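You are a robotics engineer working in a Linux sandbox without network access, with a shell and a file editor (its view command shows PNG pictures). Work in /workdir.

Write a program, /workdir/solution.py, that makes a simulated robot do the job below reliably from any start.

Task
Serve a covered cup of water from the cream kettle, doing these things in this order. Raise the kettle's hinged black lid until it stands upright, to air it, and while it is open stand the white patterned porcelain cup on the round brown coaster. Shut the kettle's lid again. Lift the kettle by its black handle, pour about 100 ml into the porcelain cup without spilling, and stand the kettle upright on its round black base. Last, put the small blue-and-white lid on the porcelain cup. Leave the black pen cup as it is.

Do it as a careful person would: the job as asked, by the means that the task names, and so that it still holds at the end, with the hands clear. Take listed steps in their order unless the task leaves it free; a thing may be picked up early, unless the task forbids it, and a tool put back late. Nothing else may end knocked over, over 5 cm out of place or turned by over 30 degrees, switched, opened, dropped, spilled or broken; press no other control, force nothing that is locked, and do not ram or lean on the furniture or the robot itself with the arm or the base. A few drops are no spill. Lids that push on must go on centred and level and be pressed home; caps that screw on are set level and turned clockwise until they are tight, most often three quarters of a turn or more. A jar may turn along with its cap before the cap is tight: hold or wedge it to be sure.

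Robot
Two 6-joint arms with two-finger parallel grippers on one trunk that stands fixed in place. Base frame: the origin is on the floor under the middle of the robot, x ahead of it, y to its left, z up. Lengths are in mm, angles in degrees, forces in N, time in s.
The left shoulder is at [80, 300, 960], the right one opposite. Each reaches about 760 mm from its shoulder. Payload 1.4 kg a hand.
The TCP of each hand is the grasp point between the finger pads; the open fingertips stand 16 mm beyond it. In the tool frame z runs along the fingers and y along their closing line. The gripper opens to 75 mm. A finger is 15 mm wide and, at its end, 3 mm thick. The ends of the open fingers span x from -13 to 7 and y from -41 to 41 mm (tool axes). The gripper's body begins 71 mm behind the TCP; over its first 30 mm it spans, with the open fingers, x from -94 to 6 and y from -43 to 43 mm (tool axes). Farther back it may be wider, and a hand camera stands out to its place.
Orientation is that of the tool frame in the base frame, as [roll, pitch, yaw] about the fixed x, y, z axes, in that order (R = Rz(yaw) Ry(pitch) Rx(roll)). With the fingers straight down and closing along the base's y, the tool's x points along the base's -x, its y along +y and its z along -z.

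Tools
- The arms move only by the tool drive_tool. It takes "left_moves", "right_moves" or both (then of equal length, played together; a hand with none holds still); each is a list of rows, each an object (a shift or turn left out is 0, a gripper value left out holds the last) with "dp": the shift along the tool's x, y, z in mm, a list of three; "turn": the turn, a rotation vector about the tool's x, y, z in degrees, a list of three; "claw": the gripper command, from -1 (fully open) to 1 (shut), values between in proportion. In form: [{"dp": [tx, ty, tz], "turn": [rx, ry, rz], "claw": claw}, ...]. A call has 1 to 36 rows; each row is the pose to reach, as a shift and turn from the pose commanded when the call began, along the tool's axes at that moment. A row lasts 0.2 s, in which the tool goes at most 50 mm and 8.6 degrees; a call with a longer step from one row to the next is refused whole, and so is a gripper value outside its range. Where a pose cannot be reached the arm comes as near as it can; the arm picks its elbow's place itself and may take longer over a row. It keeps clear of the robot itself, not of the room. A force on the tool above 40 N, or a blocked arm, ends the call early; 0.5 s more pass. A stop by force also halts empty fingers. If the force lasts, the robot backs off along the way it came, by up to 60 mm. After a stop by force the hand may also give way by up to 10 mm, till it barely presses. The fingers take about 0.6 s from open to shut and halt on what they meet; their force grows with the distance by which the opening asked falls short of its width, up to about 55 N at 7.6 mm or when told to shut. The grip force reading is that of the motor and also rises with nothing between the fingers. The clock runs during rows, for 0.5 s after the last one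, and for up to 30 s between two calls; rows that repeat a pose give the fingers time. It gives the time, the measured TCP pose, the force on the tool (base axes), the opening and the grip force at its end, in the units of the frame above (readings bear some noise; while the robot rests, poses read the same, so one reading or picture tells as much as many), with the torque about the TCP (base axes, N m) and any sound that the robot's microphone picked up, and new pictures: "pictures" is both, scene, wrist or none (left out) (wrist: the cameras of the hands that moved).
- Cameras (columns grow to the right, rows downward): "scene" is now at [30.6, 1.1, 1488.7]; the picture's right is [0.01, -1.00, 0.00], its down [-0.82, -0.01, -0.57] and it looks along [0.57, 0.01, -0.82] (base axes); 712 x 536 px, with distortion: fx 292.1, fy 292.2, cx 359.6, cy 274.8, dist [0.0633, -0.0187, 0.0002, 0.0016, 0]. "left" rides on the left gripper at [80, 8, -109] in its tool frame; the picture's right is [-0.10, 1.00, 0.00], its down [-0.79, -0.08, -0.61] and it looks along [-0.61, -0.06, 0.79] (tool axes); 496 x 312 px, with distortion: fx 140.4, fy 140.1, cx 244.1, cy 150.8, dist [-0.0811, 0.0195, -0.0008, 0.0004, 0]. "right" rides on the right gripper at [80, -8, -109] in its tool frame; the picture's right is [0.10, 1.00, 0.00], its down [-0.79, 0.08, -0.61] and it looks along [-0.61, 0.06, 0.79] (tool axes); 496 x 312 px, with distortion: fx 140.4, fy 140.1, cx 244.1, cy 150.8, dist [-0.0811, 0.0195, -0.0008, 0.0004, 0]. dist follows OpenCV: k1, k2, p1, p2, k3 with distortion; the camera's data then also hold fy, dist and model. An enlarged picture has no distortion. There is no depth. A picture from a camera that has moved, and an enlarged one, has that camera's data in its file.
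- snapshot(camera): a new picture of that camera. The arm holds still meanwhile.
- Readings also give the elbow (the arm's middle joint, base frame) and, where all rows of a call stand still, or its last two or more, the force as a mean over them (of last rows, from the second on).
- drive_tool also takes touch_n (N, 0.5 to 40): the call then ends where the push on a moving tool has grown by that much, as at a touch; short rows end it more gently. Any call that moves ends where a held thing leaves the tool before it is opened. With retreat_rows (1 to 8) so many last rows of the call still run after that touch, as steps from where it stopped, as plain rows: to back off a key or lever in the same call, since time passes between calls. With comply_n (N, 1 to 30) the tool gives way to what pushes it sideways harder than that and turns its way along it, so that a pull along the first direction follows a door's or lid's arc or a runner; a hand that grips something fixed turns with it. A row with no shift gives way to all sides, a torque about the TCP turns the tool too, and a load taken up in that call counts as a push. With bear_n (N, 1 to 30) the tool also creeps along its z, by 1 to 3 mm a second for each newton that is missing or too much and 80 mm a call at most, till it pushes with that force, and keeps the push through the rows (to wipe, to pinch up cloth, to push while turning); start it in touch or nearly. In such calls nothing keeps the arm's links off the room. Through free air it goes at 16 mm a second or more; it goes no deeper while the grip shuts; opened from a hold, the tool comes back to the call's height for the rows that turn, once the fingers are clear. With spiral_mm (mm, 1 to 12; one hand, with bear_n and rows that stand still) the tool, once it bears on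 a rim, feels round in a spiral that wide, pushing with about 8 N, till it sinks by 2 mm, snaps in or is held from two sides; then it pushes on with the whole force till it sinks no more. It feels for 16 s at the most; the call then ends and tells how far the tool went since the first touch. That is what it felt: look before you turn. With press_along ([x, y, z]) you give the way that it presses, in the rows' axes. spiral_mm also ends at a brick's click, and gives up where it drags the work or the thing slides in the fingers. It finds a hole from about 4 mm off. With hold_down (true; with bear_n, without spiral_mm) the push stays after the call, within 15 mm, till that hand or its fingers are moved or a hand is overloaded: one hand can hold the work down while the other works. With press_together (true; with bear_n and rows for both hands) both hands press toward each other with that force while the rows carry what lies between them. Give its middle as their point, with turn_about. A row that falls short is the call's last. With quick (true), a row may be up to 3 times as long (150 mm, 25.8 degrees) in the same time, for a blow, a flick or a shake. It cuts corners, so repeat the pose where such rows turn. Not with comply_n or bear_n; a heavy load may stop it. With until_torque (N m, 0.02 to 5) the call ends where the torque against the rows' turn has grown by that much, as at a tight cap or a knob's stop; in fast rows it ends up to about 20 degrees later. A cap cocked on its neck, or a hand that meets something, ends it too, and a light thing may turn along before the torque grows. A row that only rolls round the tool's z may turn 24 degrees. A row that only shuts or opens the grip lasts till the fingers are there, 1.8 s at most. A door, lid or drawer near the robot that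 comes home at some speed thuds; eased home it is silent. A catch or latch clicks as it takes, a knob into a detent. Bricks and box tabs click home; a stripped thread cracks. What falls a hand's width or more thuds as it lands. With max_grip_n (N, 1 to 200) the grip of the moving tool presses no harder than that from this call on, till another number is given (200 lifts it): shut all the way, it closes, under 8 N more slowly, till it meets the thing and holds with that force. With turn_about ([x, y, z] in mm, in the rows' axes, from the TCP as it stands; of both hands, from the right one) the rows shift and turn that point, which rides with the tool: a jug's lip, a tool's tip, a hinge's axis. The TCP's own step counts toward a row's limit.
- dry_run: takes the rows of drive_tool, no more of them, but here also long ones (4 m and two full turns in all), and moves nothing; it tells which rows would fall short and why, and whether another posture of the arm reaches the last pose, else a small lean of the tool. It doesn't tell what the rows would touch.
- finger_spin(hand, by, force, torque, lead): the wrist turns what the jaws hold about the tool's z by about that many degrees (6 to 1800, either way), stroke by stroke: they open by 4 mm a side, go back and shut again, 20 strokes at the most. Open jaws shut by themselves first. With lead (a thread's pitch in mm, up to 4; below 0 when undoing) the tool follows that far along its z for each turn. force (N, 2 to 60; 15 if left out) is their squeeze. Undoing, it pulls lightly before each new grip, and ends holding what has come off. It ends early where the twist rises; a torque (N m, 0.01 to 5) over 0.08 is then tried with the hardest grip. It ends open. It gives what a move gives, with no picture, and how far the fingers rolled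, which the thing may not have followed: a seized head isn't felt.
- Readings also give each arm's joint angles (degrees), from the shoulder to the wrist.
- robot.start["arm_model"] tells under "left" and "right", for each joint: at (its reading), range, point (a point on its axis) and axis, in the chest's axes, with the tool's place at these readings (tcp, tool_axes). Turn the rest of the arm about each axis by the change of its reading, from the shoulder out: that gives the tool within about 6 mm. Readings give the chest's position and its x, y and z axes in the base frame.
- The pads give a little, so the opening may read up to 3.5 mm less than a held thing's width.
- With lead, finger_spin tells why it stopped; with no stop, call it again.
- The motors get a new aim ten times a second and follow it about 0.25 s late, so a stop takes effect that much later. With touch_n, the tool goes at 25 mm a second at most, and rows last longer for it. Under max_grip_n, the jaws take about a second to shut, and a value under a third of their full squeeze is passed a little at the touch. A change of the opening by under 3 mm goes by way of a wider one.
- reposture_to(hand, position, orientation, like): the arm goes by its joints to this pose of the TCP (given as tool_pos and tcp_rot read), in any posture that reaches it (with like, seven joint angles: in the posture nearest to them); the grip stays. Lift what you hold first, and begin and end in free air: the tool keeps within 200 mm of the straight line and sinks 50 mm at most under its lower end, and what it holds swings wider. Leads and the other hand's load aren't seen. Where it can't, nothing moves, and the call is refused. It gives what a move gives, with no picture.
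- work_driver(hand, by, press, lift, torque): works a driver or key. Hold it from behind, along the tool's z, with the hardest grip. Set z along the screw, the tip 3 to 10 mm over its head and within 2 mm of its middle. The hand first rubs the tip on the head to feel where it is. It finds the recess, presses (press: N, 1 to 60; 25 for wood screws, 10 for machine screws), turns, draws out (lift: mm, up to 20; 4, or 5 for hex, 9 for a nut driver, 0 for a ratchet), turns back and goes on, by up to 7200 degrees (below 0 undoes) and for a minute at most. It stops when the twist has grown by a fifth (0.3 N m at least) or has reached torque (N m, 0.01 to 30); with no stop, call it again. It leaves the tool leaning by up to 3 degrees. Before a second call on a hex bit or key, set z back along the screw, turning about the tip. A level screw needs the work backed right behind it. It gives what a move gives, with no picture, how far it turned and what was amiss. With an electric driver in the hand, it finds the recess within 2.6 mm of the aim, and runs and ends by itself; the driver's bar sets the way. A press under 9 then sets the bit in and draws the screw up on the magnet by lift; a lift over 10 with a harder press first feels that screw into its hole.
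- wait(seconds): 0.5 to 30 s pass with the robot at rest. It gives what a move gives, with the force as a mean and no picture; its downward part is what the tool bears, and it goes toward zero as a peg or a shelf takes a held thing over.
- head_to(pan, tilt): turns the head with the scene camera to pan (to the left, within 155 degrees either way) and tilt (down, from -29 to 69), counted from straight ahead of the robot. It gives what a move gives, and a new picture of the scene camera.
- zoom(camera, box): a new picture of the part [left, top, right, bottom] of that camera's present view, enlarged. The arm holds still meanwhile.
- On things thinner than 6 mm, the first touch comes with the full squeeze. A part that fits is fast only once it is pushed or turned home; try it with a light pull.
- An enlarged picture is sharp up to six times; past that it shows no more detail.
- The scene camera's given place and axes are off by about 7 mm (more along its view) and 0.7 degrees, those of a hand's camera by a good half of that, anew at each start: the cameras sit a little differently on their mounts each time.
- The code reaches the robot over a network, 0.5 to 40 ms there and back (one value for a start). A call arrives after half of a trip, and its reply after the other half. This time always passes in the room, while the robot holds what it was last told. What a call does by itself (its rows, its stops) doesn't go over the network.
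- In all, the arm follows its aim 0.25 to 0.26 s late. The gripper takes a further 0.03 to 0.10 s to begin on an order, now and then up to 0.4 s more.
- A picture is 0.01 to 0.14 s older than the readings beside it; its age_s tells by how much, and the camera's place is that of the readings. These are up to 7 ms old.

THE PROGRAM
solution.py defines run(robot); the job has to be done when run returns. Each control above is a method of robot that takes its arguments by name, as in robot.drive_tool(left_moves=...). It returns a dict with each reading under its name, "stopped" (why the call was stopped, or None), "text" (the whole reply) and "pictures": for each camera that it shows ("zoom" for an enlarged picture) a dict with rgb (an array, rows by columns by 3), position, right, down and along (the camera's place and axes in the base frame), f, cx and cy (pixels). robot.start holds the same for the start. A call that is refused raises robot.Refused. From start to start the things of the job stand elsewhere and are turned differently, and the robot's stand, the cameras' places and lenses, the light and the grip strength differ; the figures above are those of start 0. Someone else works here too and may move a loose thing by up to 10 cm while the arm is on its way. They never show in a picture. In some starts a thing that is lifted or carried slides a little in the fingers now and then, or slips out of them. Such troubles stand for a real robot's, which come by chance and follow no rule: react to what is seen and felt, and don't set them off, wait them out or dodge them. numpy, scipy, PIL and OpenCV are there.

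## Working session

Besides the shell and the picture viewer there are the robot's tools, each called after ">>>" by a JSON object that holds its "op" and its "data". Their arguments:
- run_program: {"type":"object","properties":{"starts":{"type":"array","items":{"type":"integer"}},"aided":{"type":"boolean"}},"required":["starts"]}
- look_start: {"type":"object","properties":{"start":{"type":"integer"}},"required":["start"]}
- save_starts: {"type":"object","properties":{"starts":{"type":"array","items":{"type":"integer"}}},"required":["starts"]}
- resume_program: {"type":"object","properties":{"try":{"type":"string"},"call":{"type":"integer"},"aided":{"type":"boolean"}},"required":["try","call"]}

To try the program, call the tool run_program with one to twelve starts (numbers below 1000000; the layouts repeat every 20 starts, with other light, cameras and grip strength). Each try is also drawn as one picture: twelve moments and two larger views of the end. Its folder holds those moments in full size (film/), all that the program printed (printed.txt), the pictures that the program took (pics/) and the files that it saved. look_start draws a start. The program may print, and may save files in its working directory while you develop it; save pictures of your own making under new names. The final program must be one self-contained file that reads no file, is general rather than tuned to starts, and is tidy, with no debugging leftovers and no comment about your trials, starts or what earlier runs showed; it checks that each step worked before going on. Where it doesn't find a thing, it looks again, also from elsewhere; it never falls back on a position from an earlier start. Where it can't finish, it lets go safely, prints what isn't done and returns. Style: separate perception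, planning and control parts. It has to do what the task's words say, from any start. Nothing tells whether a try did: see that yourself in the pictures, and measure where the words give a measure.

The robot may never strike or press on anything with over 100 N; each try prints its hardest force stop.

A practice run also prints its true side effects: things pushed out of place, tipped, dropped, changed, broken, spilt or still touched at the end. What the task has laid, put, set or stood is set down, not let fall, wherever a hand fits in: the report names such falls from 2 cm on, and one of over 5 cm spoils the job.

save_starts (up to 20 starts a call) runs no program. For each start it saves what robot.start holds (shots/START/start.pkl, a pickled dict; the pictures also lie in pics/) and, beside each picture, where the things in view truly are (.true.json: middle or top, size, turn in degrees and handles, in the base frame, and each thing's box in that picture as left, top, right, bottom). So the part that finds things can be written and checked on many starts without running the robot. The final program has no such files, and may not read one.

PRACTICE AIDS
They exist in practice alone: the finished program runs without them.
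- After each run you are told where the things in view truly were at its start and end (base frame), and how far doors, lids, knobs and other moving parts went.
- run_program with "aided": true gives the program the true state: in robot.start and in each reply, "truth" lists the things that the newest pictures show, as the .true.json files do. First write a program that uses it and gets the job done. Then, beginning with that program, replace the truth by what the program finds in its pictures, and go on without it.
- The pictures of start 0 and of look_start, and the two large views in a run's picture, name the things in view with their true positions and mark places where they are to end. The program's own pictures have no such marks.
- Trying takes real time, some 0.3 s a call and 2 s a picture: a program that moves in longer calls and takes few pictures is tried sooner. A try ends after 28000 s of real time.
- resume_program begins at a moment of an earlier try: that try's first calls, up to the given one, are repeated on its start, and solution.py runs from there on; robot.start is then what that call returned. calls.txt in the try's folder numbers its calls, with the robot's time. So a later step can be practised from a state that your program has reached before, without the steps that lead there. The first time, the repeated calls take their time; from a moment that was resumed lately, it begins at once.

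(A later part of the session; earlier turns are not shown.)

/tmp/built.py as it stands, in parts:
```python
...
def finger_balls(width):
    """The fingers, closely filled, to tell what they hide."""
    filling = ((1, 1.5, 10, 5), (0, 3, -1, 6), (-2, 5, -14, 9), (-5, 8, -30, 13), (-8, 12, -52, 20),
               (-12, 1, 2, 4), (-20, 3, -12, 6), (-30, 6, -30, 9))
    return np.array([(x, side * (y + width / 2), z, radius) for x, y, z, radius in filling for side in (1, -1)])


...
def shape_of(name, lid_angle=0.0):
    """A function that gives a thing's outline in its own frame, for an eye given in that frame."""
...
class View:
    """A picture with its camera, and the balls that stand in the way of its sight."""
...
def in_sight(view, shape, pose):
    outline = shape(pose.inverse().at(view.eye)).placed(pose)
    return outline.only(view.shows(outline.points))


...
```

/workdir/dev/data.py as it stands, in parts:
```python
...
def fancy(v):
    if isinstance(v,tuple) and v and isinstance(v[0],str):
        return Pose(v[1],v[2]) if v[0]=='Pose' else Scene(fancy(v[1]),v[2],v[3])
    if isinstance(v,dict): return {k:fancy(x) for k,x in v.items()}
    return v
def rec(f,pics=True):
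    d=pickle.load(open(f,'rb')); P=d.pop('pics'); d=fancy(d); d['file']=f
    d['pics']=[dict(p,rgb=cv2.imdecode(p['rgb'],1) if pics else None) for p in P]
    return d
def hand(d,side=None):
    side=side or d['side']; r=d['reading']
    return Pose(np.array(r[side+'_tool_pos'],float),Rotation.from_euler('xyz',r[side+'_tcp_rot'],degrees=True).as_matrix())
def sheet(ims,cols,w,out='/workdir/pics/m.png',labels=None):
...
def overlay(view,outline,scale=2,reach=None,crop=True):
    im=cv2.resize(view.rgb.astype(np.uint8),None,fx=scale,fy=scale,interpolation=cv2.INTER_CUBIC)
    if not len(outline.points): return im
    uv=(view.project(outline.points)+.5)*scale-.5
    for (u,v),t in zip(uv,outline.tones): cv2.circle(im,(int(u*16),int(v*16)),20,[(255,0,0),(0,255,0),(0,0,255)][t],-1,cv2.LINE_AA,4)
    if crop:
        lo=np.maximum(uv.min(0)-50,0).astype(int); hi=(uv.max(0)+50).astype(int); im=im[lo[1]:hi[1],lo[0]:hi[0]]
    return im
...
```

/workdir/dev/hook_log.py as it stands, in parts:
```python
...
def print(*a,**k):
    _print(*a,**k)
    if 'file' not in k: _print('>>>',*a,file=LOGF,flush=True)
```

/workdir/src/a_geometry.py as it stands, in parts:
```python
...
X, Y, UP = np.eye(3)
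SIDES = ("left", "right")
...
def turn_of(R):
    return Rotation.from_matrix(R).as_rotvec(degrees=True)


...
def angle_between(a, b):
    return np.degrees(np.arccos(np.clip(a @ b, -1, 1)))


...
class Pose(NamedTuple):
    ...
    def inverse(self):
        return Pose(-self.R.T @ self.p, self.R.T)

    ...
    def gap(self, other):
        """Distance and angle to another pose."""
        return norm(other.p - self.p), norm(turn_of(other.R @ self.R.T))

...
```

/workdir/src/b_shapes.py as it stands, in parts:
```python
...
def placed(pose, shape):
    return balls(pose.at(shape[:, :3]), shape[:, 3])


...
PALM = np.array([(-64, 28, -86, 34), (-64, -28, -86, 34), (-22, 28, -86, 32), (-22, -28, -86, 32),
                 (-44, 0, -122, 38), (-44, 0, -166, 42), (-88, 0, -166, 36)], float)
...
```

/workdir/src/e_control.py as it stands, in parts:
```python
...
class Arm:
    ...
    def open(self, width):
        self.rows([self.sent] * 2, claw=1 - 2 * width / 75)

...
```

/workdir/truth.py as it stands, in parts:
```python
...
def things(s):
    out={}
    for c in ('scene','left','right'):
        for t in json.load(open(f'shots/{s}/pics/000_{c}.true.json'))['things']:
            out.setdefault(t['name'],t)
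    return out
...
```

>>> {"op": "run_program", "data": {"starts": [0,3,12,7], "aided": true}}

```text
start 0: the program ran to its end; ended at 341 s after 457 calls; force stops 0; side effects: none; picture: runs/029_start0/film.png
truly, at the start (base frame, mm): kettle lid middle [711.0, 67.0, 979.0], turned to -0.0 degrees (shut 0.0, open 82.0); porcelain cup middle [737.0, -275.0, 823.0], turned -134.0 degrees; coaster middle [529.0, -86.0, 784.0], turned 170.0 degrees; kettle middle [710.0, 39.0, 878.0], turned -90.0 degrees; kettle base top [800.0, -110.0, 797.0], turned 90.0 degrees; cup lid middle [564.0, -292.0, 796.0], turned 179.0 degrees; pen cup middle [615.0, -435.0, 836.0], turned -90.0 degrees; receipt pad middle [548.0, 513.0, 798.0], turned -98.0 degrees; envelope middle [550.0, 511.0, 794.0], turned -105.0 degrees; envelope middle [551.0, 509.0, 790.0], turned -110.0 degrees; notebook middle [615.0, -485.0, 783.0], turned -90.0 degrees; kettle switch middle [613.0, 15.0, 802.0], turned to -0.0 degrees (shut 0.0, open 14.0); paper stack middle [684.0, 515.0, 784.0], turned -93.0 degrees; tissue roll middle [705.0, 562.0, 839.0], turned -90.0 degrees; brass windmill middle [735.0, -550.0, 921.0], turned -125.0 degrees; windmill rotor middle [722.0, -541.0, 1011.0], turned to 0.0 degrees (shut 0.0, open 360.0)
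truly, at the end (base frame, mm): kettle lid middle [796.0, -113.0, 995.0], turned to -0.0 degrees (shut 0.0, open 82.0); porcelain cup middle [534.0, -84.0, 830.0], turned -111.0 degrees; coaster middle [529.0, -86.0, 784.0], turned 170.0 degrees; kettle middle [786.0, -139.0, 894.0], turned -110.0 degrees; cup lid middle [538.0, -82.0, 889.0], turned -157.0 degrees; receipt pad middle [548.0, 513.0, 798.0], turned -98.0 degrees; envelope middle [550.0, 511.0, 794.0], turned -105.0 degrees; envelope middle [551.0, 509.0, 790.0], turned -110.0 degrees; pen cup middle [615.0, -435.0, 836.0], turned -90.0 degrees
truly, parts that move: kettle lid turns from 0 (shut) to 82 (open) degrees: -0 at the start, -0 to 82 on the way, -0 at the end; kettle switch turns from 0 (shut) to 14 (open) degrees: -0 at the start, -0 to -0 on the way, 0 at the end; windmill rotor turns from 0 (shut) to 360 (open) degrees: 0 at the start, 0 to 0 on the way, 0 at the end; remote cooler key slides from 0 (shut) to 3 (open) mm: -0 at the start, -0 to -0 on the way, -0 at the end; right top desk drawer slides from 0 (shut) to 360 (open) mm: 0 at the start, 0 to 0 on the way, 0 at the end
Done: the covered cup holds about 98 ml.

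start 3: the program ran to its end; ended at 293 s after 352 calls; force stops 0; side effects: kettle is still touched; picture: runs/029_start3/film.png
truly, at the start (base frame, mm): kettle lid middle [661.0, 317.0, 979.0], turned to -0.0 degrees (shut 0.0, open 82.0); porcelain cup middle [626.0, 38.0, 823.0], turned 7.0 degrees; coaster middle [480.0, 161.0, 784.0], turned -138.0 degrees; kettle middle [660.0, 289.0, 878.0], turned -90.0 degrees; kettle base top [790.0, 74.0, 797.0], turned 180.0 degrees; cup lid middle [516.0, -15.0, 796.0], turned 9.0 degrees; kettle switch middle [563.0, 265.0, 802.0], turned to -0.0 degrees (shut 0.0, open 14.0); notebook middle [565.0, -235.0, 783.0], turned -90.0 degrees; pen cup middle [565.0, -185.0, 836.0], turned -90.0 degrees; brass windmill middle [685.0, -300.0, 921.0], turned -125.0 degrees; windmill rotor middle [672.0, -291.0, 1011.0], turned to 0.0 degrees (shut 0.0, open 360.0); guardian lion middle [785.0, -404.0, 907.0], turned 2.0 degrees; sample album middle [825.0, -350.0, 807.0], turned -93.0 degrees
truly, at the end (base frame, mm): kettle lid middle [424.0, 104.0, 1035.0], turned to -0.0 degrees (shut 0.0, open 82.0); porcelain cup middle [484.0, 159.0, 830.0], turned 9.0 degrees; coaster middle [480.0, 161.0, 784.0], turned -138.0 degrees; kettle middle [383.0, 41.0, 961.0], turned -126.0 degrees; cup lid middle [516.0, -15.0, 796.0], turned 9.0 degrees; kettle switch middle [272.0, 47.0, 904.0], turned to -0.0 degrees (shut 0.0, open 14.0); pen cup middle [565.0, -185.0, 836.0], turned -90.0 degrees; windmill rotor middle [672.0, -291.0, 1011.0], turned to 0.0 degrees (shut 0.0, open 360.0); kettle base middle [790.0, 74.0, 791.0], turned 0.0 degrees; notebook middle [565.0, -235.0, 783.0], turned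 -90.0 degrees
truly, parts that move: kettle lid turns from 0 (shut) to 82 (open) degrees: -0 at the start, -0 to 82 on the way, -0 at the end; kettle switch turns from 0 (shut) to 14 (open) degrees: -0 at the start, -0 to -0 on the way, -0 at the end; windmill rotor turns from 0 (shut) to 360 (open) degrees: 0 at the start, 0 to 0 on the way, 0 at the end; right top desk drawer slides from 0 (shut) to 360 (open) mm: 0 at the start, 0 to 0 on the way, 0 at the end; remote cooler key slides from 0 (shut) to 3 (open) mm: -0 at the start, -0 to -0 on the way, -0 at the end
While trying to pour the water: the left arm does not reach.
While putting the kettle back: reposture_to was refused: it found no way there; nothing moved.
While putting the kettle back: reposture_to was refused: it found no way there; nothing moved.
While putting the kettle back: reposture_to was refused: it found no way there; nothing moved.
Stopped, because reposture_to was refused: it found no way there; nothing moved. Not done: pour the water; stand the kettle on its base; put the lid on the cup.

start 12: the program ran to its end; ended at 457 s after 494 calls; force stops 0; side effects: kettle tipped; spilled 188 ml or g; something was spilt; picture: runs/029_start12/film.png
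truly, at the start (base frame, mm): kettle lid middle [535.0, -89.0, 979.0], turned to -0.0 degrees (shut 0.0, open 82.0); porcelain cup middle [503.0, -275.0, 823.0], turned -73.0 degrees; coaster middle [351.0, -244.0, 784.0], turned 88.0 degrees; kettle middle [535.0, -61.0, 878.0], turned 91.0 degrees; cup lid middle [340.0, -372.0, 796.0], turned 104.0 degrees; receipt pad middle [348.0, 413.0, 798.0], turned -98.0 degrees; envelope middle [350.0, 411.0, 794.0], turned -105.0 degrees; envelope middle [351.0, 409.0, 790.0], turned -110.0 degrees; paper stack middle [484.0, 415.0, 784.0], turned -93.0 degrees; tissue roll middle [505.0, 462.0, 839.0], turned -90.0 degrees; pen cup middle [415.0, -535.0, 836.0], turned -90.0 degrees; balm bottle middle [665.0, 350.0, 832.0], turned -90.0 degrees; desk thermometer middle [685.0, 309.0, 908.0], turned -89.0 degrees; notebook middle [415.0, -585.0, 783.0], turned -90.0 degrees; tape dispenser middle [670.0, 465.0, 816.0], turned -85.0 degrees; bull figurine middle [717.0, 234.0, 862.0], turned -80.0 degrees
truly, at the end (base frame, mm): kettle lid middle [571.0, -337.0, 841.0], turned to -0.0 degrees (shut 0.0, open 82.0); porcelain cup middle [350.0, -246.0, 830.0], turned -64.0 degrees; coaster middle [350.0, -245.0, 784.0], turned 89.0 degrees; kettle middle [549.0, -237.0, 864.0], turned 24.0 degrees; cup lid middle [340.0, -372.0, 796.0], turned 104.0 degrees; receipt pad middle [348.0, 413.0, 798.0], turned -98.0 degrees; envelope middle [350.0, 411.0, 794.0], turned -105.0 degrees; envelope middle [351.0, 409.0, 790.0], turned -110.0 degrees; pen cup middle [415.0, -535.0, 836.0], turned -90.0 degrees; ribbon box middle [327.0, 690.0, 972.0], turned -88.0 degrees; top plastic drawer middle [426.0, 653.0, 973.0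], slid to 0.0 (shut 0.0, open 220.0); tissue roll middle [505.0, 462.0, 839.0], turned -90.0 degrees; ribbon box middle [327.0, 690.0, 889.0], turned -91.0 degrees; paper stack middle [484.0, 415.0, 784.0], turned -93.0 degrees; drawer tower middle [435.0, 653.0, 915.0], turned -90.0 degrees; gold foil board middle [450.0, 668.0, 1051.0], turned -87.0 degrees
truly, parts that move: kettle lid turns from 0 (shut) to 82 (open) degrees: -0 at the start, -0 to 82 on the way, -0 at the end; top plastic drawer slides from 0 (shut) to 220 (open) mm: 0 at the start, 0 to 0 on the way, 0 at the end; kettle switch turns from 0 (shut) to 14 (open) degrees: -0 at the start, -0 to -0 on the way, 0 at the end; windmill rotor turns from 0 (shut) to 360 (open) degrees: 0 at the start, 0 to 0 on the way, 0 at the end; middle plastic drawer slides from 0 (shut) to 220 (open) mm: 0 at the start, 0 to 0 on the way, 0 at the end; tape roll turns from 0 (shut) to 360 (open) degrees: 0 at the start, 0 to 0 on the way, 0 at the end; front carton flap turns from 0 (shut) to 190 (open) degrees: 92 at the start, 92 to 92 on the way, 92 at the end
While trying to pour the water: the kettle is not in the fingers, which are 39 mm apart.
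While trying to pour the water: the right arm does not reach.
While putting the kettle back: reposture_to was refused: it found no way there; nothing moved.
While putting the kettle back: reposture_to was refused: it found no way there; nothing moved.
While putting the kettle back: reposture_to was refused: it found no way there; nothing moved.
While trying to stand the kettle on its base: the kettle is not to be seen.
While trying to stand the kettle on its base: the kettle is not to be seen.
While trying to stand the kettle on its base: the kettle is not to be seen.
While trying to stand the kettle on its base: the kettle is not to be seen.
While trying to stand the kettle on its base: the kettle is not to be seen.
While trying to stand the kettle on its base: the kettle is not to be seen.
Stopped, because 6 tries to stand the kettle on its base failed. Not done: stand the kettle on its base; put the lid on the cup.

start 7: the program crashed; ended at 88 s after 83 calls; force stops 0; side effects: china cup is still touched; picture: runs/029_start7/film.png
truly, at the start (base frame, mm): kettle lid middle [711.0, 267.0, 979.0], turned to -0.0 degrees (shut 0.0, open 82.0); porcelain cup middle [729.0, -81.0, 823.0], turned 67.0 degrees; coaster middle [529.0, 158.0, 784.0], turned -3.0 degrees; kettle middle [710.0, 239.0, 878.0], turned -90.0 degrees; kettle base top [800.0, 90.0, 797.0], turned 90.0 degrees; cup lid middle [553.0, -68.0, 796.0], turned -113.0 degrees; pen cup middle [615.0, -235.0, 836.0], turned -90.0 degrees; notebook middle [615.0, -285.0, 783.0], turned -90.0 degrees; kettle switch middle [613.0, 215.0, 802.0], turned to -0.0 degrees (shut 0.0, open 14.0); brass windmill middle [735.0, -350.0, 921.0], turned -125.0 degrees; windmill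 rotor middle [722.0, -341.0, 1011.0], turned to 0.0 degrees (shut 0.0, open 360.0); right shallow desk drawer middle [735.0, -245.0, 661.0], slid to 0.0 (shut 0.0, open 360.0); envelope middle [551.0, 709.0, 790.0], turned -110.0 degrees; envelope middle [550.0, 711.0, 794.0], turned -105.0 degrees; receipt pad middle [548.0, 713.0, 798.0], turned -98.0 degrees
truly, at the end (base frame, mm): kettle lid middle [709.0, 214.0, 1036.0], turned to 81.9 degrees (shut 0.0, open 82.0); porcelain cup middle [531.0, 154.0, 854.0], turned 81.0 degrees; coaster middle [529.0, 158.0, 784.0], turned -3.0 degrees; kettle middle [709.0, 236.0, 878.0], turned -92.0 degrees; kettle base top [800.0, 90.0, 797.0], turned 90.0 degrees; cup lid middle [553.0, -68.0, 796.0], turned -113.0 degrees; kettle switch middle [611.0, 216.0, 802.0], turned to 0.0 degrees (shut 0.0, open 14.0); kettle base middle [800.0, 90.0, 791.0], turned -90.0 degrees; pen cup middle [615.0, -235.0, 836.0], turned -90.0 degrees
truly, parts that move: kettle lid turns from 0 (shut) to 82 (open) degrees: -0 at the start, -0 to 82 on the way, 81.9 at the end; kettle switch turns from 0 (shut) to 14 (open) degrees: -0 at the start, -0 to -0 on the way, 0 at the end; windmill rotor turns from 0 (shut) to 360 (open) degrees: 0 at the start, 0 to 0 on the way, 0 at the end; right shallow desk drawer slides from 0 (shut) to 360 (open) mm: 0 at the start, 0 to 0 on the way, 0 at the end
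Traceback (most recent call last):
  File "solution.py", line 1626, in run
    Job(robot).do()
    ~~~~~~~~~~~~~^^
  File "solution.py", line 1393, in do
    self.attempt(left[0])
    ~~~~~~~~~~~~^^^^^^^^^
  File "solution.py", line 1407, in attempt
    step.act()
    ~~~~~~~~^^
  File "solution.py", line 1375, in <lambda>
    Step("stand the cup on the coaster", ("cup", "coaster"), lambda: self.transfer(plan_cup),
                                                                     ~~~~~~~~~~~~~^^^^^^^^^^
  File "solution.py", line 1580, in transfer
    self.put_on_support(lambda seat: goal.R)
    ~~~~~~~~~~~~~~~~~~~^^^^^^^^^^^^^^^^^^^^^
  File "solution.py", line 1534, in put_on_support
    self.observe()
    ~~~~~~~~~~~~^^
  File "solution.py", line 1481, in observe
    hold.seen_at(self.eyes.follow(hold.name, hold.pose, self.scene))
                 ~~~~~~~~~~~~~~~~^^^^^^^^^^^^^^^^^^^^^^^^^^^^^^^^^^
  File "solution.py", line 1689, in outer
    if method in('confirm','follow') and name in TRUTH: out+=['err',f.pose.p-TRUTH[name].p]+([turn_of(f.pose.R@TRUTH[name].R.T)] if name=='kettle' else [])
                                                                    ^^^^^^
AttributeError: 'NoneType' object has no attribute 'pose'
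```

```bash
cd /workdir
grep -v '^    #' runs/029_start3/log.txt | grep -v confirm | tail -32 | cut -c1-150; echo; grep -v '^    #' runs/029_start12/log.txt | grep -n '>>>' | head -3; ls -l --time-style=full-iso runs/029_start*/log.txt runs/029_start*/d001*
```

```text
d089 248.1 grip left kettle 0.51/0.38 tcp [-76.6  -8.7 175.7] turn [ 0.8 -1.1  1. ] w 25.0 0.3s 
d090 248.1 follow kettle 0.61/0.82 err [ 4.9  6.1 -2.4] [-0.3  0.2 -0.2] moved [-1.   3.8 -3.8] tilt 76.2  0.1s 
d091 248.1 water right 0.85/0.85 tilt 75.8 0.0 0.1s 
d092 249.5 grip left kettle 0.48/0.41 tcp [-68.7  -4.9 179.6] turn [-4.1  7.2  0.9] w 25.0 0.3s 
d093 249.5 follow kettle 0.48/0.76 err [ 14.8  12.  -13.4] [ 2.9 -3.8 -0.1] moved [ 6.4 -5.9  1.5] tilt 71.7 IGNORED 0.1s 
d094 249.5 water right 0.84/0.81 tilt 76.5 0.0 0.1s 
d095 252.4 grip left kettle 0.48/0.42 tcp [-66.   -4.  181.6] turn [-1.3  2.5  0.2] w 25.0 0.3s 
d096 252.4 follow kettle 0.17/0.81 err [  8.2  16.7 -17.6] [ 6.3 -6.3 -4.9] moved [ 3.9 -3.3  3.3] tilt 76.0 IGNORED 0.1s 
d097 252.4 water right 0.85/0.85 tilt 85.0 0.0 0.1s 
d098 253.8 grip left kettle 0.50/0.42 tcp [-65.6  -3.9 181.7] turn [ 0.  0. -0.] w 25.0 0.0s 
d099 253.8 follow kettle 0.18/0.82 err [  6.2  13.6 -23.9] [ 5.8 -6.7 -3.5] moved [ 2.8 -6.9 -2.2] tilt 80.1 IGNORED 0.1s 
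d100 253.8 water right 0.85/0.84 tilt 88.9 109.89893617021276 0.1s 
d101 262.6 water right 0.81/1.00 tilt 69.5 154.18085106382978 0.1s 
d102 267.4 grip left kettle 0.53/0.40 tcp [-63.7  -6.2 182.6] turn [-0.3 -0.3  0.3] w 24.5 0.0s 
d103 267.4 follow kettle 0.21/0.71 err [14.7 15.5 -8.9] [ 6.  -7.8 -5.8] moved [ 4.2 -8.4  0.3] tilt 41.6 IGNORED 0.1s 
d104 272.3 grip left kettle 0.46/0.37 tcp [-58.8 -10.7 186.4] turn [-2.5  6.9  2.4] w 23.9 0.3s 
d105 272.3 follow kettle 0.13/0.63 err [20.5 33.1 -2.4] [ 15.4 -10.5  -9.3] moved [ -5.2 -12.9  -1.5] tilt 12.3 IGNORED 0.1s 
>>> While trying to pour the water: the left arm does not reach.
d106 274.4 grip left kettle 0.46/0.40 tcp [-58.1 -10.6 187.1] turn [ 0.1 -0.   0.3] w 23.9 0.3s 
d107 274.4 follow kettle 0.14/0.56 err [22.  36.8  3.7] [ 15.7  -8.7 -11.4] moved [-4.9 -8.5 -2. ] tilt 12.2 IGNORED 0.1s 
d108 280.2 grip left kettle 0.46/0.38 tcp [-58.2 -10.7 187.1] turn [ 0.1 -0.  -0. ] w 23.9 0.3s 
d109 280.2 follow kettle 0.14/0.54 err [28.3 39.4  9.7] [ 15.6  -8.3 -12.2] moved [ 2.5 -8.1  2.6] tilt 11.0 IGNORED 0.1s 
>>> While putting the kettle back: reposture_to was refused: it found no way there; nothing moved.
d110 280.2 grip left kettle 0.50/0.35 tcp [-60.2  -9.6 191.3] turn [-4.8 11.4 -0.7] w 23.9 0.3s 
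d111 280.2 follow kettle 0.07/0.37 err [46.1 87.9 18.6] [ 27.6 -12.8 -14.1] moved [-0.4  3.9 -0.6] tilt 16.1 IGNORED 0.1s 
>>> While putting the kettle back: reposture_to was refused: it found no way there; nothing moved.
d112 284.8 grip left kettle 0.50/0.36 tcp [-59.6  -9.5 191.9] turn [-0.5 -0.1  0.2] w 23.9 0.0s 
d113 284.8 follow kettle 0.09/0.33 err [46.7 83.8 20.5] [ 28.3 -11.2 -15.4] moved [ 2.1 -2.9  2.2] tilt 17.7 IGNORED 0.1s 
d114 290.4 grip left kettle 0.38/0.36 tcp [-58.9  -9.3 192.6] turn [-0.3  0.2  0.4] w 23.9 0.3s 
d115 290.4 follow kettle 0.11/0.53 err [50.1 78.5 14.3] [ 29.6 -13.7 -11.7] moved [  5.7 -10.4   5.8] tilt 9.8 IGNORED 0.1s 
>>> While putting the kettle back: reposture_to was refused: it found no way there; nothing moved.
>>> Stopped, because reposture_to was refused: it found no way there; nothing moved. Not done: pour the water; stand the kettle on its base; put the l

55:>>> While trying to pour the water: the kettle is not in the fingers, which are 39 mm apart.
137:>>> While trying to pour the water: the right arm does not reach.
142:>>> While putting the kettle back: reposture_to was refused: it found no way there; nothing moved.
-rw-r--r-- 1 agent agent 235918 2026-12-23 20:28:50.609198639 +0000 runs/029_start0/d001_calibrate.pkl
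-rw-r--r-- 1 agent agent  36606 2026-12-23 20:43:31.667252526 +0000 runs/029_start0/log.txt
-rw-r--r-- 1 agent agent 217278 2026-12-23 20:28:52.675178425 +0000 runs/029_start12/d001_calibrate.pkl
-rw-r--r-- 1 agent agent  39117 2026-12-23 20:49:54.036561042 +0000 runs/029_start12/log.txt
-rw-r--r-- 1 agent agent 199240 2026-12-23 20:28:52.330712542 +0000 runs/029_start3/d001_calibrate.pkl
-rw-r--r-- 1 agent agent  27808 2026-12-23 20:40:44.904147374 +0000 runs/029_start3/log.txt
-rw-r--r-- 1 agent agent 219848 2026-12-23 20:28:52.384442198 +0000 runs/029_start7/d001_calibrate.pkl
-rw-r--r-- 1 agent agent   5698 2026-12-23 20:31:39.136523129 +0000 runs/029_start7/log.txt
```

View /workdir/runs/029_start12/film.png

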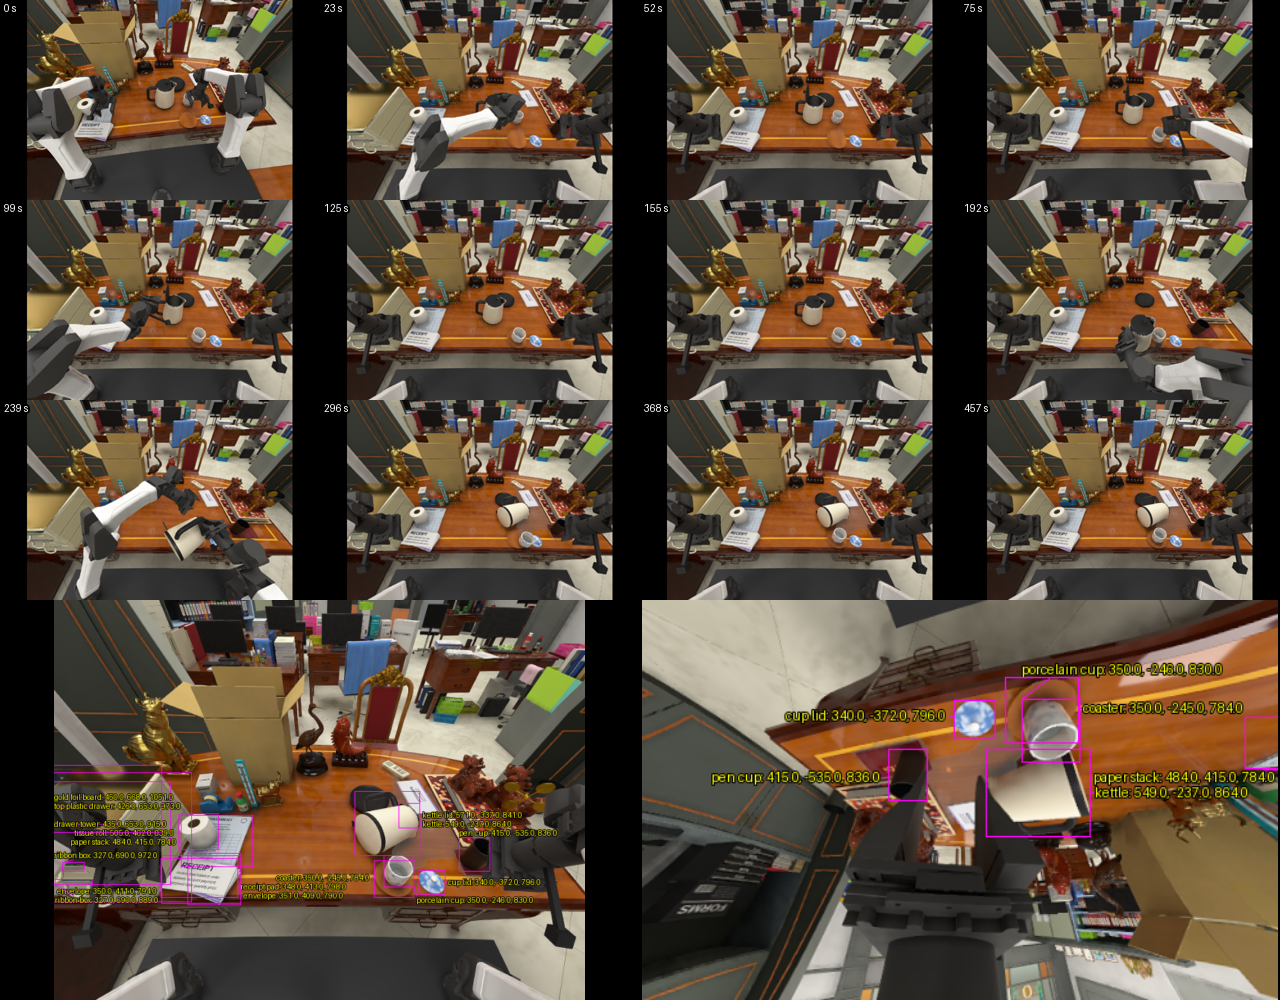

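```bash
cd /workdir && grep -v '^    #' runs/029_start12/log.txt | sed -n '49,140p' | grep -v 'confirm' | grep -v ' water ' | awk 'NR<24 || NR>48' | cut -c1-140; echo; grep -v '^    #' runs/029_start3/log.txt | grep -E 'grip left kettle|close_up left kettle' | cut -c1-120 | sed -n '7,26p'
```

```text
d052 132.5 close_up right kettle 0.86/0.91 moved [0.7 0.9 6.1] [ 4.6 -0.8  0.1] 0.1s 
d053 134.3 close_up right kettle 0.87/0.70 moved [ 1.8 -0.2  0.2] [ 0.2 -0.1 -0. ] 0.1s 
d054 135.7 close_up right kettle 0.84/0.62 moved [-0.8 -0.3  0.1] [-0.2 -0.4  0.2] 0.1s 
>>> While trying to pour the water: the kettle is not in the fingers, which are 39 mm apart.
d062 163.5 close_up right kettle 0.87/0.90 moved [1.6 1.  6.4] [ 4.6 -0.5 -0.3] 0.1s 
d063 166.2 close_up right kettle 0.87/0.69 moved [0.7 0.1 1.1] [ 0.  -0.3  0. ] 0.1s 
d064 168.5 close_up right kettle 0.85/0.61 moved [-0.2  0.  -0.7] [-0.1 -0.3  0.3] 0.1s 
d065 180.8 grip right kettle 0.78/0.53 tcp [-73.2   6.7 177.7] turn [-0.5 -0.5  0.4] w 24.8 0.0s 
d066 180.8 follow kettle 0.73/0.48 err [-13.2  -1.    2.7] [ 0.1  0.5 -0.5] moved [-4.  -0.9 -2.6] tilt 1.6  0.1s 
d067 186.7 grip right kettle 0.75/0.53 tcp [-73.3   6.5 177.6] turn [-0.   0.   0.2] w 24.8 0.0s 
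d068 186.7 follow kettle 0.76/0.56 err [-11.7  -1.3   1.7] [ 0.1  0.4 -0.5] moved [ 4.2 -1.7 -0.2] tilt 0.2  0.1s 
d069 191.5 grip right kettle 0.72/0.52 tcp [-73.8   6.6 177.3] turn [-0.2 -0.2 -0.1] w 24.8 0.0s 
d070 191.5 follow kettle 0.72/0.63 err [-11.6  -1.4   1.8] [-0.1  0.7  0.1] moved [ 4.  -0.4  2.9] tilt 0.8  0.1s 
d071 195.5 grip right kettle 0.75/0.53 tcp [-73.4   6.4 177.6] turn [-0.  -0.1 -0.1] w 24.8 0.0s 
d072 195.5 follow kettle 0.66/0.81 err [-10.3  -1.6   2.9] [0.2 0.2 0.2] moved [ 4.1 -1.1  3.5] tilt 1.5  0.1s 
d075 209.9 grip right kettle 0.58/0.54 tcp [-71.8   6.  177.2] turn [-0.6  1.2  1.6] w 24.5 0.0s 
d076 209.9 follow kettle 0.73/0.72 err [-11.7  -1.6   4.3] [0.2 0.5 0. ] moved [-4.9 -0.9 -1.1] tilt 21.3  0.2s 
d077 214.7 grip right kettle 0.69/0.55 tcp [-71.6   6.3 177.3] turn [0.1 0.4 0. ] w 24.1 0.0s 
d078 214.7 follow kettle 0.79/0.74 err [-10.8  -1.3   4.4] [0.3 0.3 0.2] moved [-2.9 -0.2 -3.3] tilt 41.2  0.2s 
d079 219.6 grip right kettle 0.63/0.59 tcp [-71.8   6.3 176.8] turn [0.2 1.6 1.4] w 23.4 0.0s 
d080 219.6 follow kettle 0.85/0.71 err [-10.1  -1.4   3.5] [ 0.5  0.6 -0.1] moved [-3.2  2.1 -1.1] tilt 63.7  0.1s 
d081 222.1 grip right kettle 0.58/0.58 tcp [-71.3   7.  175.5] turn [0.3 0.1 1.9] w 23.4 0.0s 
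d082 222.1 follow kettle 0.85/0.73 err [-10.2  -2.6   2.9] [ 0.1  0.7 -0.1] moved [-2.7  0.3 -0.7] tilt 72.1  0.1s 
d121 236.1 follow kettle 0.67/0.80 err [-9.  -2.3  2.5] [ 0.2  0.3 -0.2] moved [0.5 0.8 0.8] tilt 83.5  0.1s 
d123 237.2 grip right kettle 0.58/0.53 tcp [-67.3   8.4 180.1] turn [0.4 0.6 0.1] w 23.4 0.0s 
d124 237.2 follow kettle 0.67/0.80 err [-9.2 -2.4  3. ] [ 0.3  0.5 -0.1] moved [0.9 0.5 1.2] tilt 83.7  0.1s 
d126 238.2 grip right kettle 0.59/0.53 tcp [-66.5   8.2 180.6] turn [ 0.6  0.7 -0.2] w 23.4 0.0s 
d127 238.2 follow kettle 0.67/0.80 err [-9.8 -2.4  2.4] [0.1 0.5 0.1] moved [0.9 1.3 1.4] tilt 83.8  0.1s 
d129 243.3 grip right kettle 0.52/0.52 tcp [-67.1   8.3 178.1] turn [ 0.5  0.1 -0.3] w 23.4 0.3s 
d130 243.3 follow kettle 0.85/0.74 err [-10.8  -1.1   3.6] [0.8 0.9 0. ] moved [ 7.5  0.1 -1.4] tilt 59.5  0.1s 
d132 251.4 grip right kettle 0.55/0.49 tcp [-65.7   9.6 178. ] turn [ 0.4 -0.4 -0.6] w 23.1 0.0s 
d133 251.4 follow kettle 0.77/0.73 err [-11.5  -1.7   3. ] [0.3 0.9 0.2] moved [11.3  0.2  3.1] tilt 36.3  0.1s 
d134 256.2 grip right kettle 0.51/0.50 tcp [-65.2  10.4 177.9] turn [-0.   0.  -0.6] w 23.1 0.0s 
d135 256.2 follow kettle 0.70/0.77 err [-10.7  -0.8   3.8] [0.4 0.3 0.1] moved [10.1  4.1  5.9] tilt 14.2  0.2s 
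>>> While trying to pour the water: the right arm does not reach.
d136 258.7 grip right kettle 0.45/0.49 tcp [-64.8  10.2 180. ] turn [ 0.9  0.8 -0.5] w 23.1 0.3s 
d137 258.7 follow kettle 0.63/0.76 err [-10.9  -1.8   2.4] [0.  0.3 0.2] moved [7.7 3.7 2.1] tilt 0.9  0.1s 
d138 264.2 grip right kettle 0.51/0.49 tcp [-64.6  10.3 180.1] turn [0.1 0.  0.1] w 23.1 0.0s 

d052 158.1 close_up left kettle 0.84/0.80 moved [-11.2  -6.8  10.5] [ 1.3 -1.  -0.1] 0.1s 
d053 163.7 close_up left kettle 0.83/0.72 moved [-0.  -2.2 -0. ] [ 0. -0. -0.] 0.1s 
d054 165.1 close_up left kettle 0.82/0.59 moved [ 0.1  2.6 -0.7] [ 0.  -0.2  0.1] 0.1s 
d055 181.3 grip left kettle 0.74/0.49 tcp [-73.9  -6.8 178.3] turn [ 0.1 -0.3 -0.4] w 25.0 0.0s 
d057 187.5 grip left kettle 0.79/0.50 tcp [-74.1  -6.5 178.4] turn [ 0.   0.  -0.2] w 25.0 0.0s 
d059 192.4 grip left kettle 0.79/0.49 tcp [-74.5  -6.5 178.5] turn [-0.2  0.1  0. ] w 25.0 0.0s 
d061 197.2 grip left kettle 0.69/0.49 tcp [-74.6  -6.6 178.1] turn [ 0.2 -0.1  0.3] w 25.0 0.0s 
d063 202.2 grip left kettle 0.79/0.50 tcp [-75.3  -6.  178.2] turn [-0.  -0.1 -0.4] w 25.0 0.0s 
d065 207.3 grip left kettle 0.74/0.50 tcp [-75.3  -6.3 178.5] turn [-0.1  0.1 -0. ] w 25.0 0.0s 
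d067 215.2 grip left kettle 0.73/0.51 tcp [-75.6  -6.2 178.1] turn [ 0.1 -0.1 -0. ] w 25.0 0.0s 
d071 229.9 grip left kettle 0.70/0.51 tcp [-75.6  -6.1 178.6] turn [-0.1 -0.  -0.1] w 25.0 0.0s 
d073 234.9 grip left kettle 0.70/0.50 tcp [-75.   -5.8 178.4] turn [-0.3  0.6  0.1] w 24.8 0.0s 
d075 239.9 grip left kettle 0.48/0.52 tcp [-71.6  -5.7 173.1] turn [-1.2  1.9 -3.2] w 24.8 0.3s 
d077 242.1 grip left kettle 0.62/0.44 tcp [-71.1  -5.5 174.8] turn [-2.1  3.8 -4.3] w 24.8 0.3s 
d080 244.3 grip left kettle 0.51/0.44 tcp [-70.1  -6.5 176. ] turn [-0.1  0.1 -0.2] w 25.0 0.0s 
d083 245.6 grip left kettle 0.51/0.43 tcp [-70.5  -6.9 175.7] turn [ 0.1 -0.  -0.3] w 25.0 0.0s 
d086 246.7 grip left kettle 0.51/0.37 tcp [-79.1  -8.3 175.8] turn [ 0.7 -1.3 -3. ] w 25.0 0.3s 
d089 248.1 grip left kettle 0.51/0.38 tcp [-76.6  -8.7 175.7] turn [ 0.8 -1.1  1. ] w 25.0 0.3s 
d092 249.5 grip left kettle 0.48/0.41 tcp [-68.7  -4.9 179.6] turn [-4.1  7.2  0.9] w 25.0 0.3s 
d095 252.4 grip left kettle 0.48/0.42 tcp [-66.   -4.  181.6] turn [-1.3  2.5  0.2] w 25.0 0.3s 
```

```bash
cd /workdir && grep -B4 -A3 '39 mm apart' runs/029_start12/log.txt | cut -c1-200; grep -A8 '^d064' runs/029_start12/log.txt | cut -c1-120;  cat > dev/g.py <<'EOF'
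# usage: g.py RUNGLOB cols w ids... : pictures with the fitted outline
exec(open('/workdir/dev/data.py').read())
ims=[];lab=[]
for a in sys.argv[3:]:
    if 's' in a: run=a; continue
    f=glob.glob('/workdir/runs/%s/d%03d_*.pkl'%(run,int(a)))[0]; d=rec(f); A=[fancy(x) for x in d['args']]; k=d['kind']; res=d['res']
    cam=A[0] if k in('grip','close_up','water','calibrate') else 'scene'
    if k=='confirm' and len(A)>3: cam=A[3]
    sh=d['shifts'][cam] if cam=='scene' else hand(d,cam).R@d['shifts'][cam]
    v=View(d['pics'][0],sh); ang=0
    if cam!='scene': h=hand(d,cam); v.blockers=np.vstack([placed(h,finger_balls(d['reading'][cam+'_width'])),placed(h,PALM[2:4])])
    if k=='grip': name=A[1]; pose=h@(res or A[2]).inverse()
    elif k=='close_up': name=A[1]; pose=res or A[2]; ang=A[4] if len(A)>4 else 0
    elif k=='follow': name=A[0]; pose=res
    elif k=='confirm': name=A[0]; pose=res.things[name] if res else A[1]; ang=res.lid_angle if res else A[2].lid_angle
    else: name=None
    ims.append(overlay(v,in_sight(v,shape_of(name,ang),pose),1,crop=False) if name else d['pics'][0]['rgb']); lab.append(f.split('/')[-1][:-4])
sheet(ims,int(sys.argv[1]),int(sys.argv[2]),labels=lab)
EOF
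python3 dev/g.py 3 520 029_start3 57 75 86 92 104 114 029_start12 65 126 136
```

```text
    #139 141.2 repo r [535.5 -16.9 970.9] F [ -3.   -2.2 -10.1] w 25.2  
    #140 142.0 repo r [536.6 -15.7 973.3] F [  0.7   2.3 -18.7] w 25.2  
    #141 142.7 repo r [536.3 -15.4 983.6] F [  1.4   2.6 -16.2] w 25.2  
    #142 143.5 repo r [536.3 -17.9 997.1] F [  0.   -0.2 -11.3] w 39.2  
>>> While trying to pour the water: the kettle is not in the fingers, which are 39 mm apart.
    #143 144.2 repo r [535.1 -13.  969.2] F [-1.9 -2.  -0.2] w 25.9  
    #144 145.4 driv r [535.5 -14.2 978.3] F [ 0.3  0.5 -3.4] w 46.2  
    #145 147.5 driv r [450.8 -11.5 994.1] F [ 3.4  3.3 -1.7] w 45.8  
d064 168.5 close_up right kettle 0.85/0.61 moved [-0.2  0.  -0.7] [-0.1 -0.3  0.3] 0.1s 
    #163 169.9 driv r [520.3 -10.8 967.9] F [-3.4 -3.3  1.6] w 45.8  
    #164 171.2 driv r [520.7 -11.  967.1] F [-2.4 -0.9  2.4] w 24.8  
    #165 172.0 repo r [520.9 -11.1 968.3] F [-2.2 -1.1 -1.8] w 24.8  
    #166 172.7 repo r [520.9 -11.2 969.1] F [-1.   0.8 -3.9] w 24.8  
    #167 173.4 repo r [521.2 -11.3 970.4] F [-3.9 -2.2 -7. ] w 24.8  
    #168 174.2 repo r [521.2 -11.1 971.2] F [-2.7 -2.  -9.8] w 24.8  
    #169 174.9 repo r [521.3  -8.2 973.3] F [ -0.9  -2.1 -13. ] w 24.8  
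    #170 175.7 repo r [522.   -9.6 982.4] F [ -2.1  -2.3 -13.3] w 24.8  
```

View /workdir/pics/m.png

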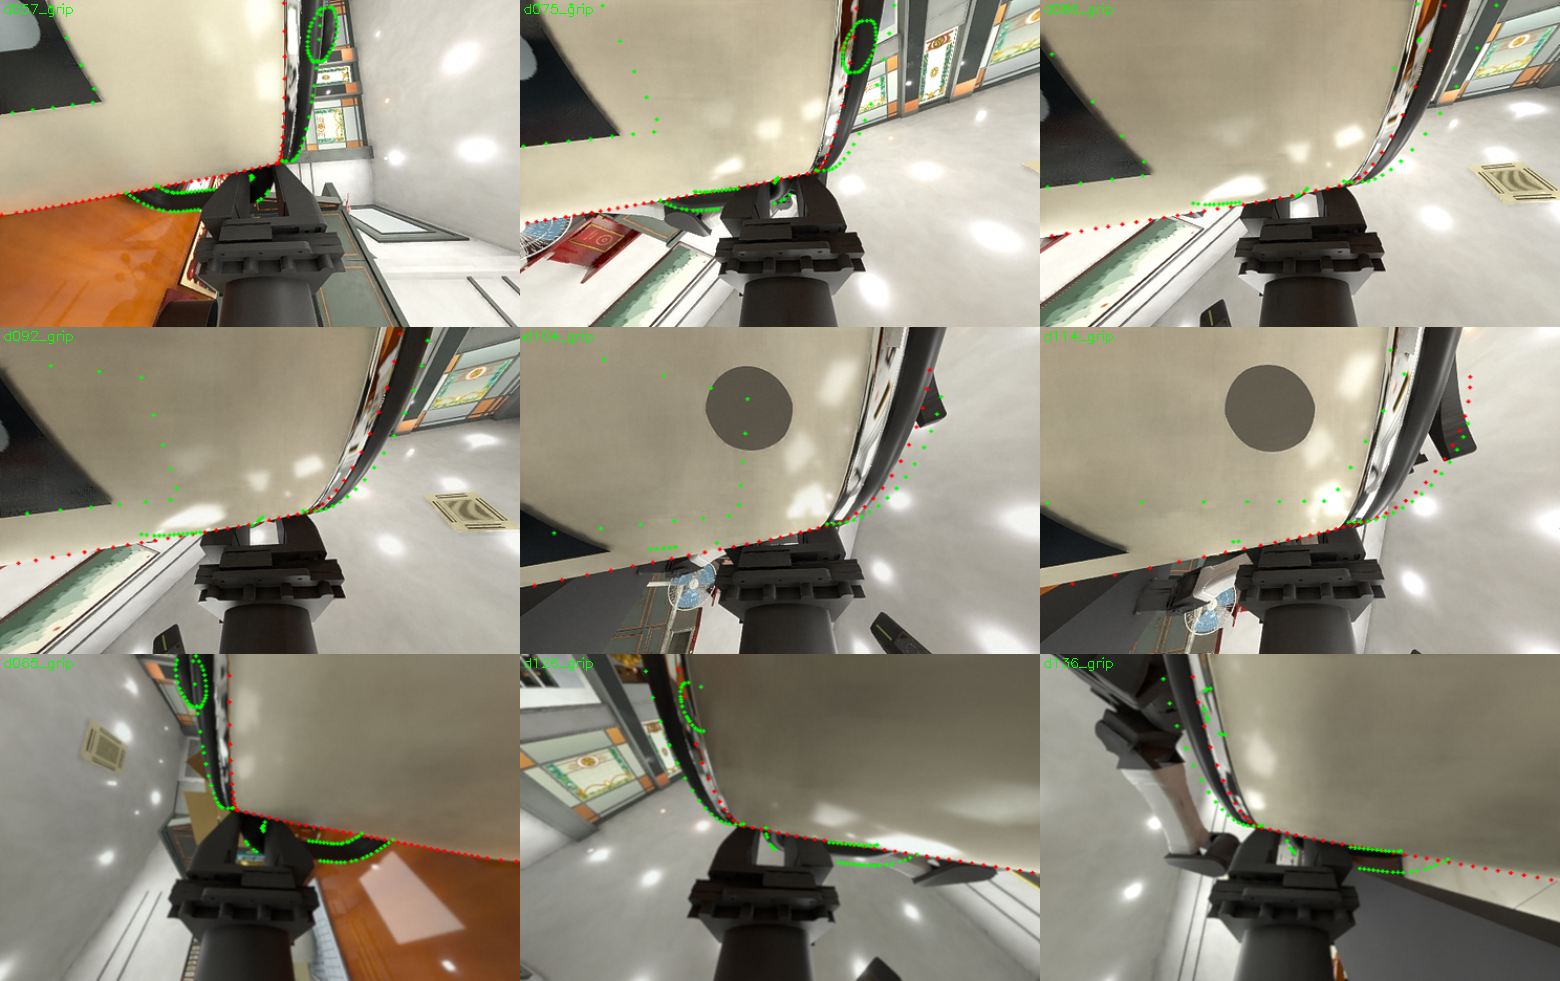

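```bash
cd /workdir && cat > dev/swing.py <<'EOF'
exec(open('/workdir/dev/data.py').read())
for run in sys.argv[1:]:
    print(run); last=None; side=None
    for f in sorted(glob.glob('/workdir/runs/%s/d*.pkl'%run)):
        if not f.endswith(('grip.pkl','follow.pkl')): continue
        d=rec(f,False); A=d['args']
        if 'kettle' not in [a for a in A if isinstance(a,str)]: continue
        side=max(SIDES,key=lambda s:d['reading'][s+'_finger_force'])
        if not f.endswith('follow.pkl'): continue
        K=d['truth']['kettle']; g=K.inverse()@hand(d,side); tilt=angle_between(K.R[:,2],UP)
        if last is None: g0=g
        if last is None or abs(tilt-last)>9 or g.gap(gl)[1]>3:
            print('  ',f[-15:-11],side[0],'tilt %3.0f'%tilt,'tcp',g.p,'turn',turn_of(g.R@g0.R.T),'z',g.R[:,2].round(2)*100,'F',d['reading'][side+'_finger_force'],'w',d['reading'][side+'_width']); last=tilt; gl=g
EOF
python3 dev/swing.py 028_start1 029_start0 029_start3 029_start12
```

```text
028_start1
   d047 r tilt   1 tcp [-70.  -19.2 164.5] turn [0. 0. 0.] z [ 18. -98.  -4.] F 56.8 w 24.4
   d059 r tilt  22 tcp [-67.6 -13.8 167.4] turn [-0.4 -1.5  1.5] z [ 21. -98.  -3.] F 56.7 w 24.2
   d061 r tilt  45 tcp [-63.7 -12.2 168.8] turn [-1.4 -0.9  2.6] z [ 23. -97.  -2.] F 56.8 w 24.2
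   d063 r tilt  60 tcp [-62.1 -13.4 168.9] turn [-3.1  0.1  1.1] z [ 20. -98.   1.] F 56.8 w 23.9
   d068 r tilt  66 tcp [-60.9 -15.1 170.3] turn [-5.8  0.7 -3.2] z [ 13. -99.   5.] F 56.5 w 23.7
   d083 r tilt  75 tcp [-59.4 -15.4 170.5] turn [-5.8  0.9 -3.2] z [ 13. -99.   5.] F 56.7 w 23.7
   d110 r tilt  85 tcp [-57.5 -15.5 171.5] turn [-6.3  1.2 -3.1] z [ 13. -99.   6.] F 57.2 w 23.5
   d113 r tilt  64 tcp [-61.1 -16.3 167.3] turn [-6.2  0.8 -3.9] z [ 11. -99.   6.] F 57.5 w 23.5
   d115 r tilt  43 tcp [-66.5 -16.2 164. ] turn [-5.   0.2 -4.9] z [ 10. -99.   4.] F 56.6 w 23.5
   d117 r tilt  20 tcp [-72.5 -17.2 163.3] turn [-4.2  0.1 -6. ] z [   8. -100.    3.] F 57.5 w 23.5
   d119 r tilt   7 tcp [-75.5 -19.6 165.5] turn [-10.8  -0.8  -6.4] z [  7. -99.  14.] F 56.7 w 23.5
029_start0
   d057 r tilt   1 tcp [-76.1  -8.  185.2] turn [0. 0. 0.] z [ 17. -99.  -1.] F 54.6 w 24.4
   d069 r tilt  22 tcp [-72.4  -2.7 179.8] turn [-0.3  1.3  0.8] z [ 18. -98.  -1.] F 55.4 w 24.3
   d071 r tilt  43 tcp [-73.4  -2.8 178.7] turn [ 1.8  3.5 -4.2] z [  9. -99.  -5.] F 55.2 w 23.6
   d073 r tilt  63 tcp [-74.5  -4.1 177. ] turn [ 1.7  3.4 -4.8] z [   8. -100.   -4.] F 54.7 w 23.6
   d078 r tilt  72 tcp [-74.3  -4.2 176.2] turn [ 1.9  3.6 -5.2] z [   7. -100.   -5.] F 54.8 w 23.6
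   d105 r tilt  81 tcp [-73.3  -4.4 174.8] turn [ 1.8  3.6 -5.2] z [   8. -100.   -5.] F 54.8 w 23.6
   d120 r tilt  65 tcp [-73.6  -4.3 173.5] turn [ 2.   3.9 -5. ] z [   8. -100.   -5.] F 55.4 w 23.6
   d123 r tilt  37 tcp [-74.4  -2.4 175.9] turn [ 2.2  3.7 -4.7] z [   8. -100.   -5.] F 54.8 w 23.6
   d125 r tilt  15 tcp [-74.6  -2.  177.2] turn [ 2.5  3.3 -4. ] z [  9. -99.  -6.] F 55.3 w 23.6
   d127 r tilt   0 tcp [-75.5  -1.8 177.7] turn [ 2.9  3.1 -4.2] z [  9. -99.  -6.] F 54.9 w 23.6
029_start3
   d056 l tilt   1 tcp [-77.3   0.1 192.3] turn [0. 0. 0.] z [   3. -100.    4.] F 56.3 w 25.0
   d072 l tilt  22 tcp [-81.6  -4.8 191. ] turn [-0.3 -0.3 -0.8] z [   1. -100.    4.] F 55.6 w 25.0
   d074 l tilt  45 tcp [-84.1  -5.6 186.7] turn [ 0.2 -0.3 -1.8] z [  -0. -100.    3.] F 55.4 w 24.8
   d076 l tilt  67 tcp [-85.2  -7.4 182.4] turn [-0.2  0.8 -7.1] z [-10. -99.   4.] F 55.5 w 24.8
   d078 l tilt  70 tcp [-83.9  -8.8 180.2] turn [-0.8  2.6 -9.7] z [-14. -99.   5.] F 55.7 w 24.8
   d096 l tilt  85 tcp [-85.2  -8.7 176.7] turn [ -1.    3.5 -12.2] z [-18. -98.   6.] F 56.0 w 25.0
   d103 l tilt  51 tcp [-86.6  -9.3 183.1] turn [ -1.6   2.6 -13.5] z [-20. -98.   7.] F 56.4 w 24.5
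   d105 l tilt  30 tcp [-84.3  -9.3 187.6] turn [ -1.4   1.2 -14.8] z [-23. -97.   6.] F 56.0 w 23.9
029_start12
   d066 r tilt   1 tcp [-72.6  -3.5 191.2] turn [0. 0. 0.] z [  3. 100.   2.] F 50.2 w 24.8
   d076 r tilt  21 tcp [-79.1  -0.9 187.8] turn [-0.9  1.7  2.1] z [ -0. 100.   1.] F 50.1 w 24.5
   d078 r tilt  41 tcp [-84.8  -0.1 187.1] turn [-0.3  1.5  3.6] z [ -3. 100.   2.] F 49.8 w 24.1
   d080 r tilt  63 tcp [-89.3  -0.6 182.5] turn [-0.3  1.9  6.3] z [ -8. 100.   2.] F 50.1 w 23.4
   d085 r tilt  72 tcp [-89.2   0.7 180.2] turn [1.2 1.7 9.9] z [-14.  99.   5.] F 49.9 w 23.4
   d112 r tilt  81 tcp [-89.5   1.2 177.6] turn [ 1.   1.6 10.4] z [-15.  99.   4.] F 50.3 w 23.4
   d130 r tilt  58 tcp [-90.    0.2 183. ] turn [ 2.5  2.8 10.7] z [-15.  99.   7.] F 49.4 w 23.4
   d133 r tilt  36 tcp [-84.2  -0.2 187.9] turn [ 3.   3.4 10.1] z [-14.  99.   8.] F 49.7 w 23.1
   d135 r tilt  14 tcp [-78.9  -0.9 189.7] turn [3.  3.5 9.4] z [-13.  99.   8.] F 50.2 w 23.1
   d137 r tilt   1 tcp [-77.   -1.5 189.7] turn [2.6 3.3 9. ] z [-12.  99.   7.] F 50.2 w 23.1
```

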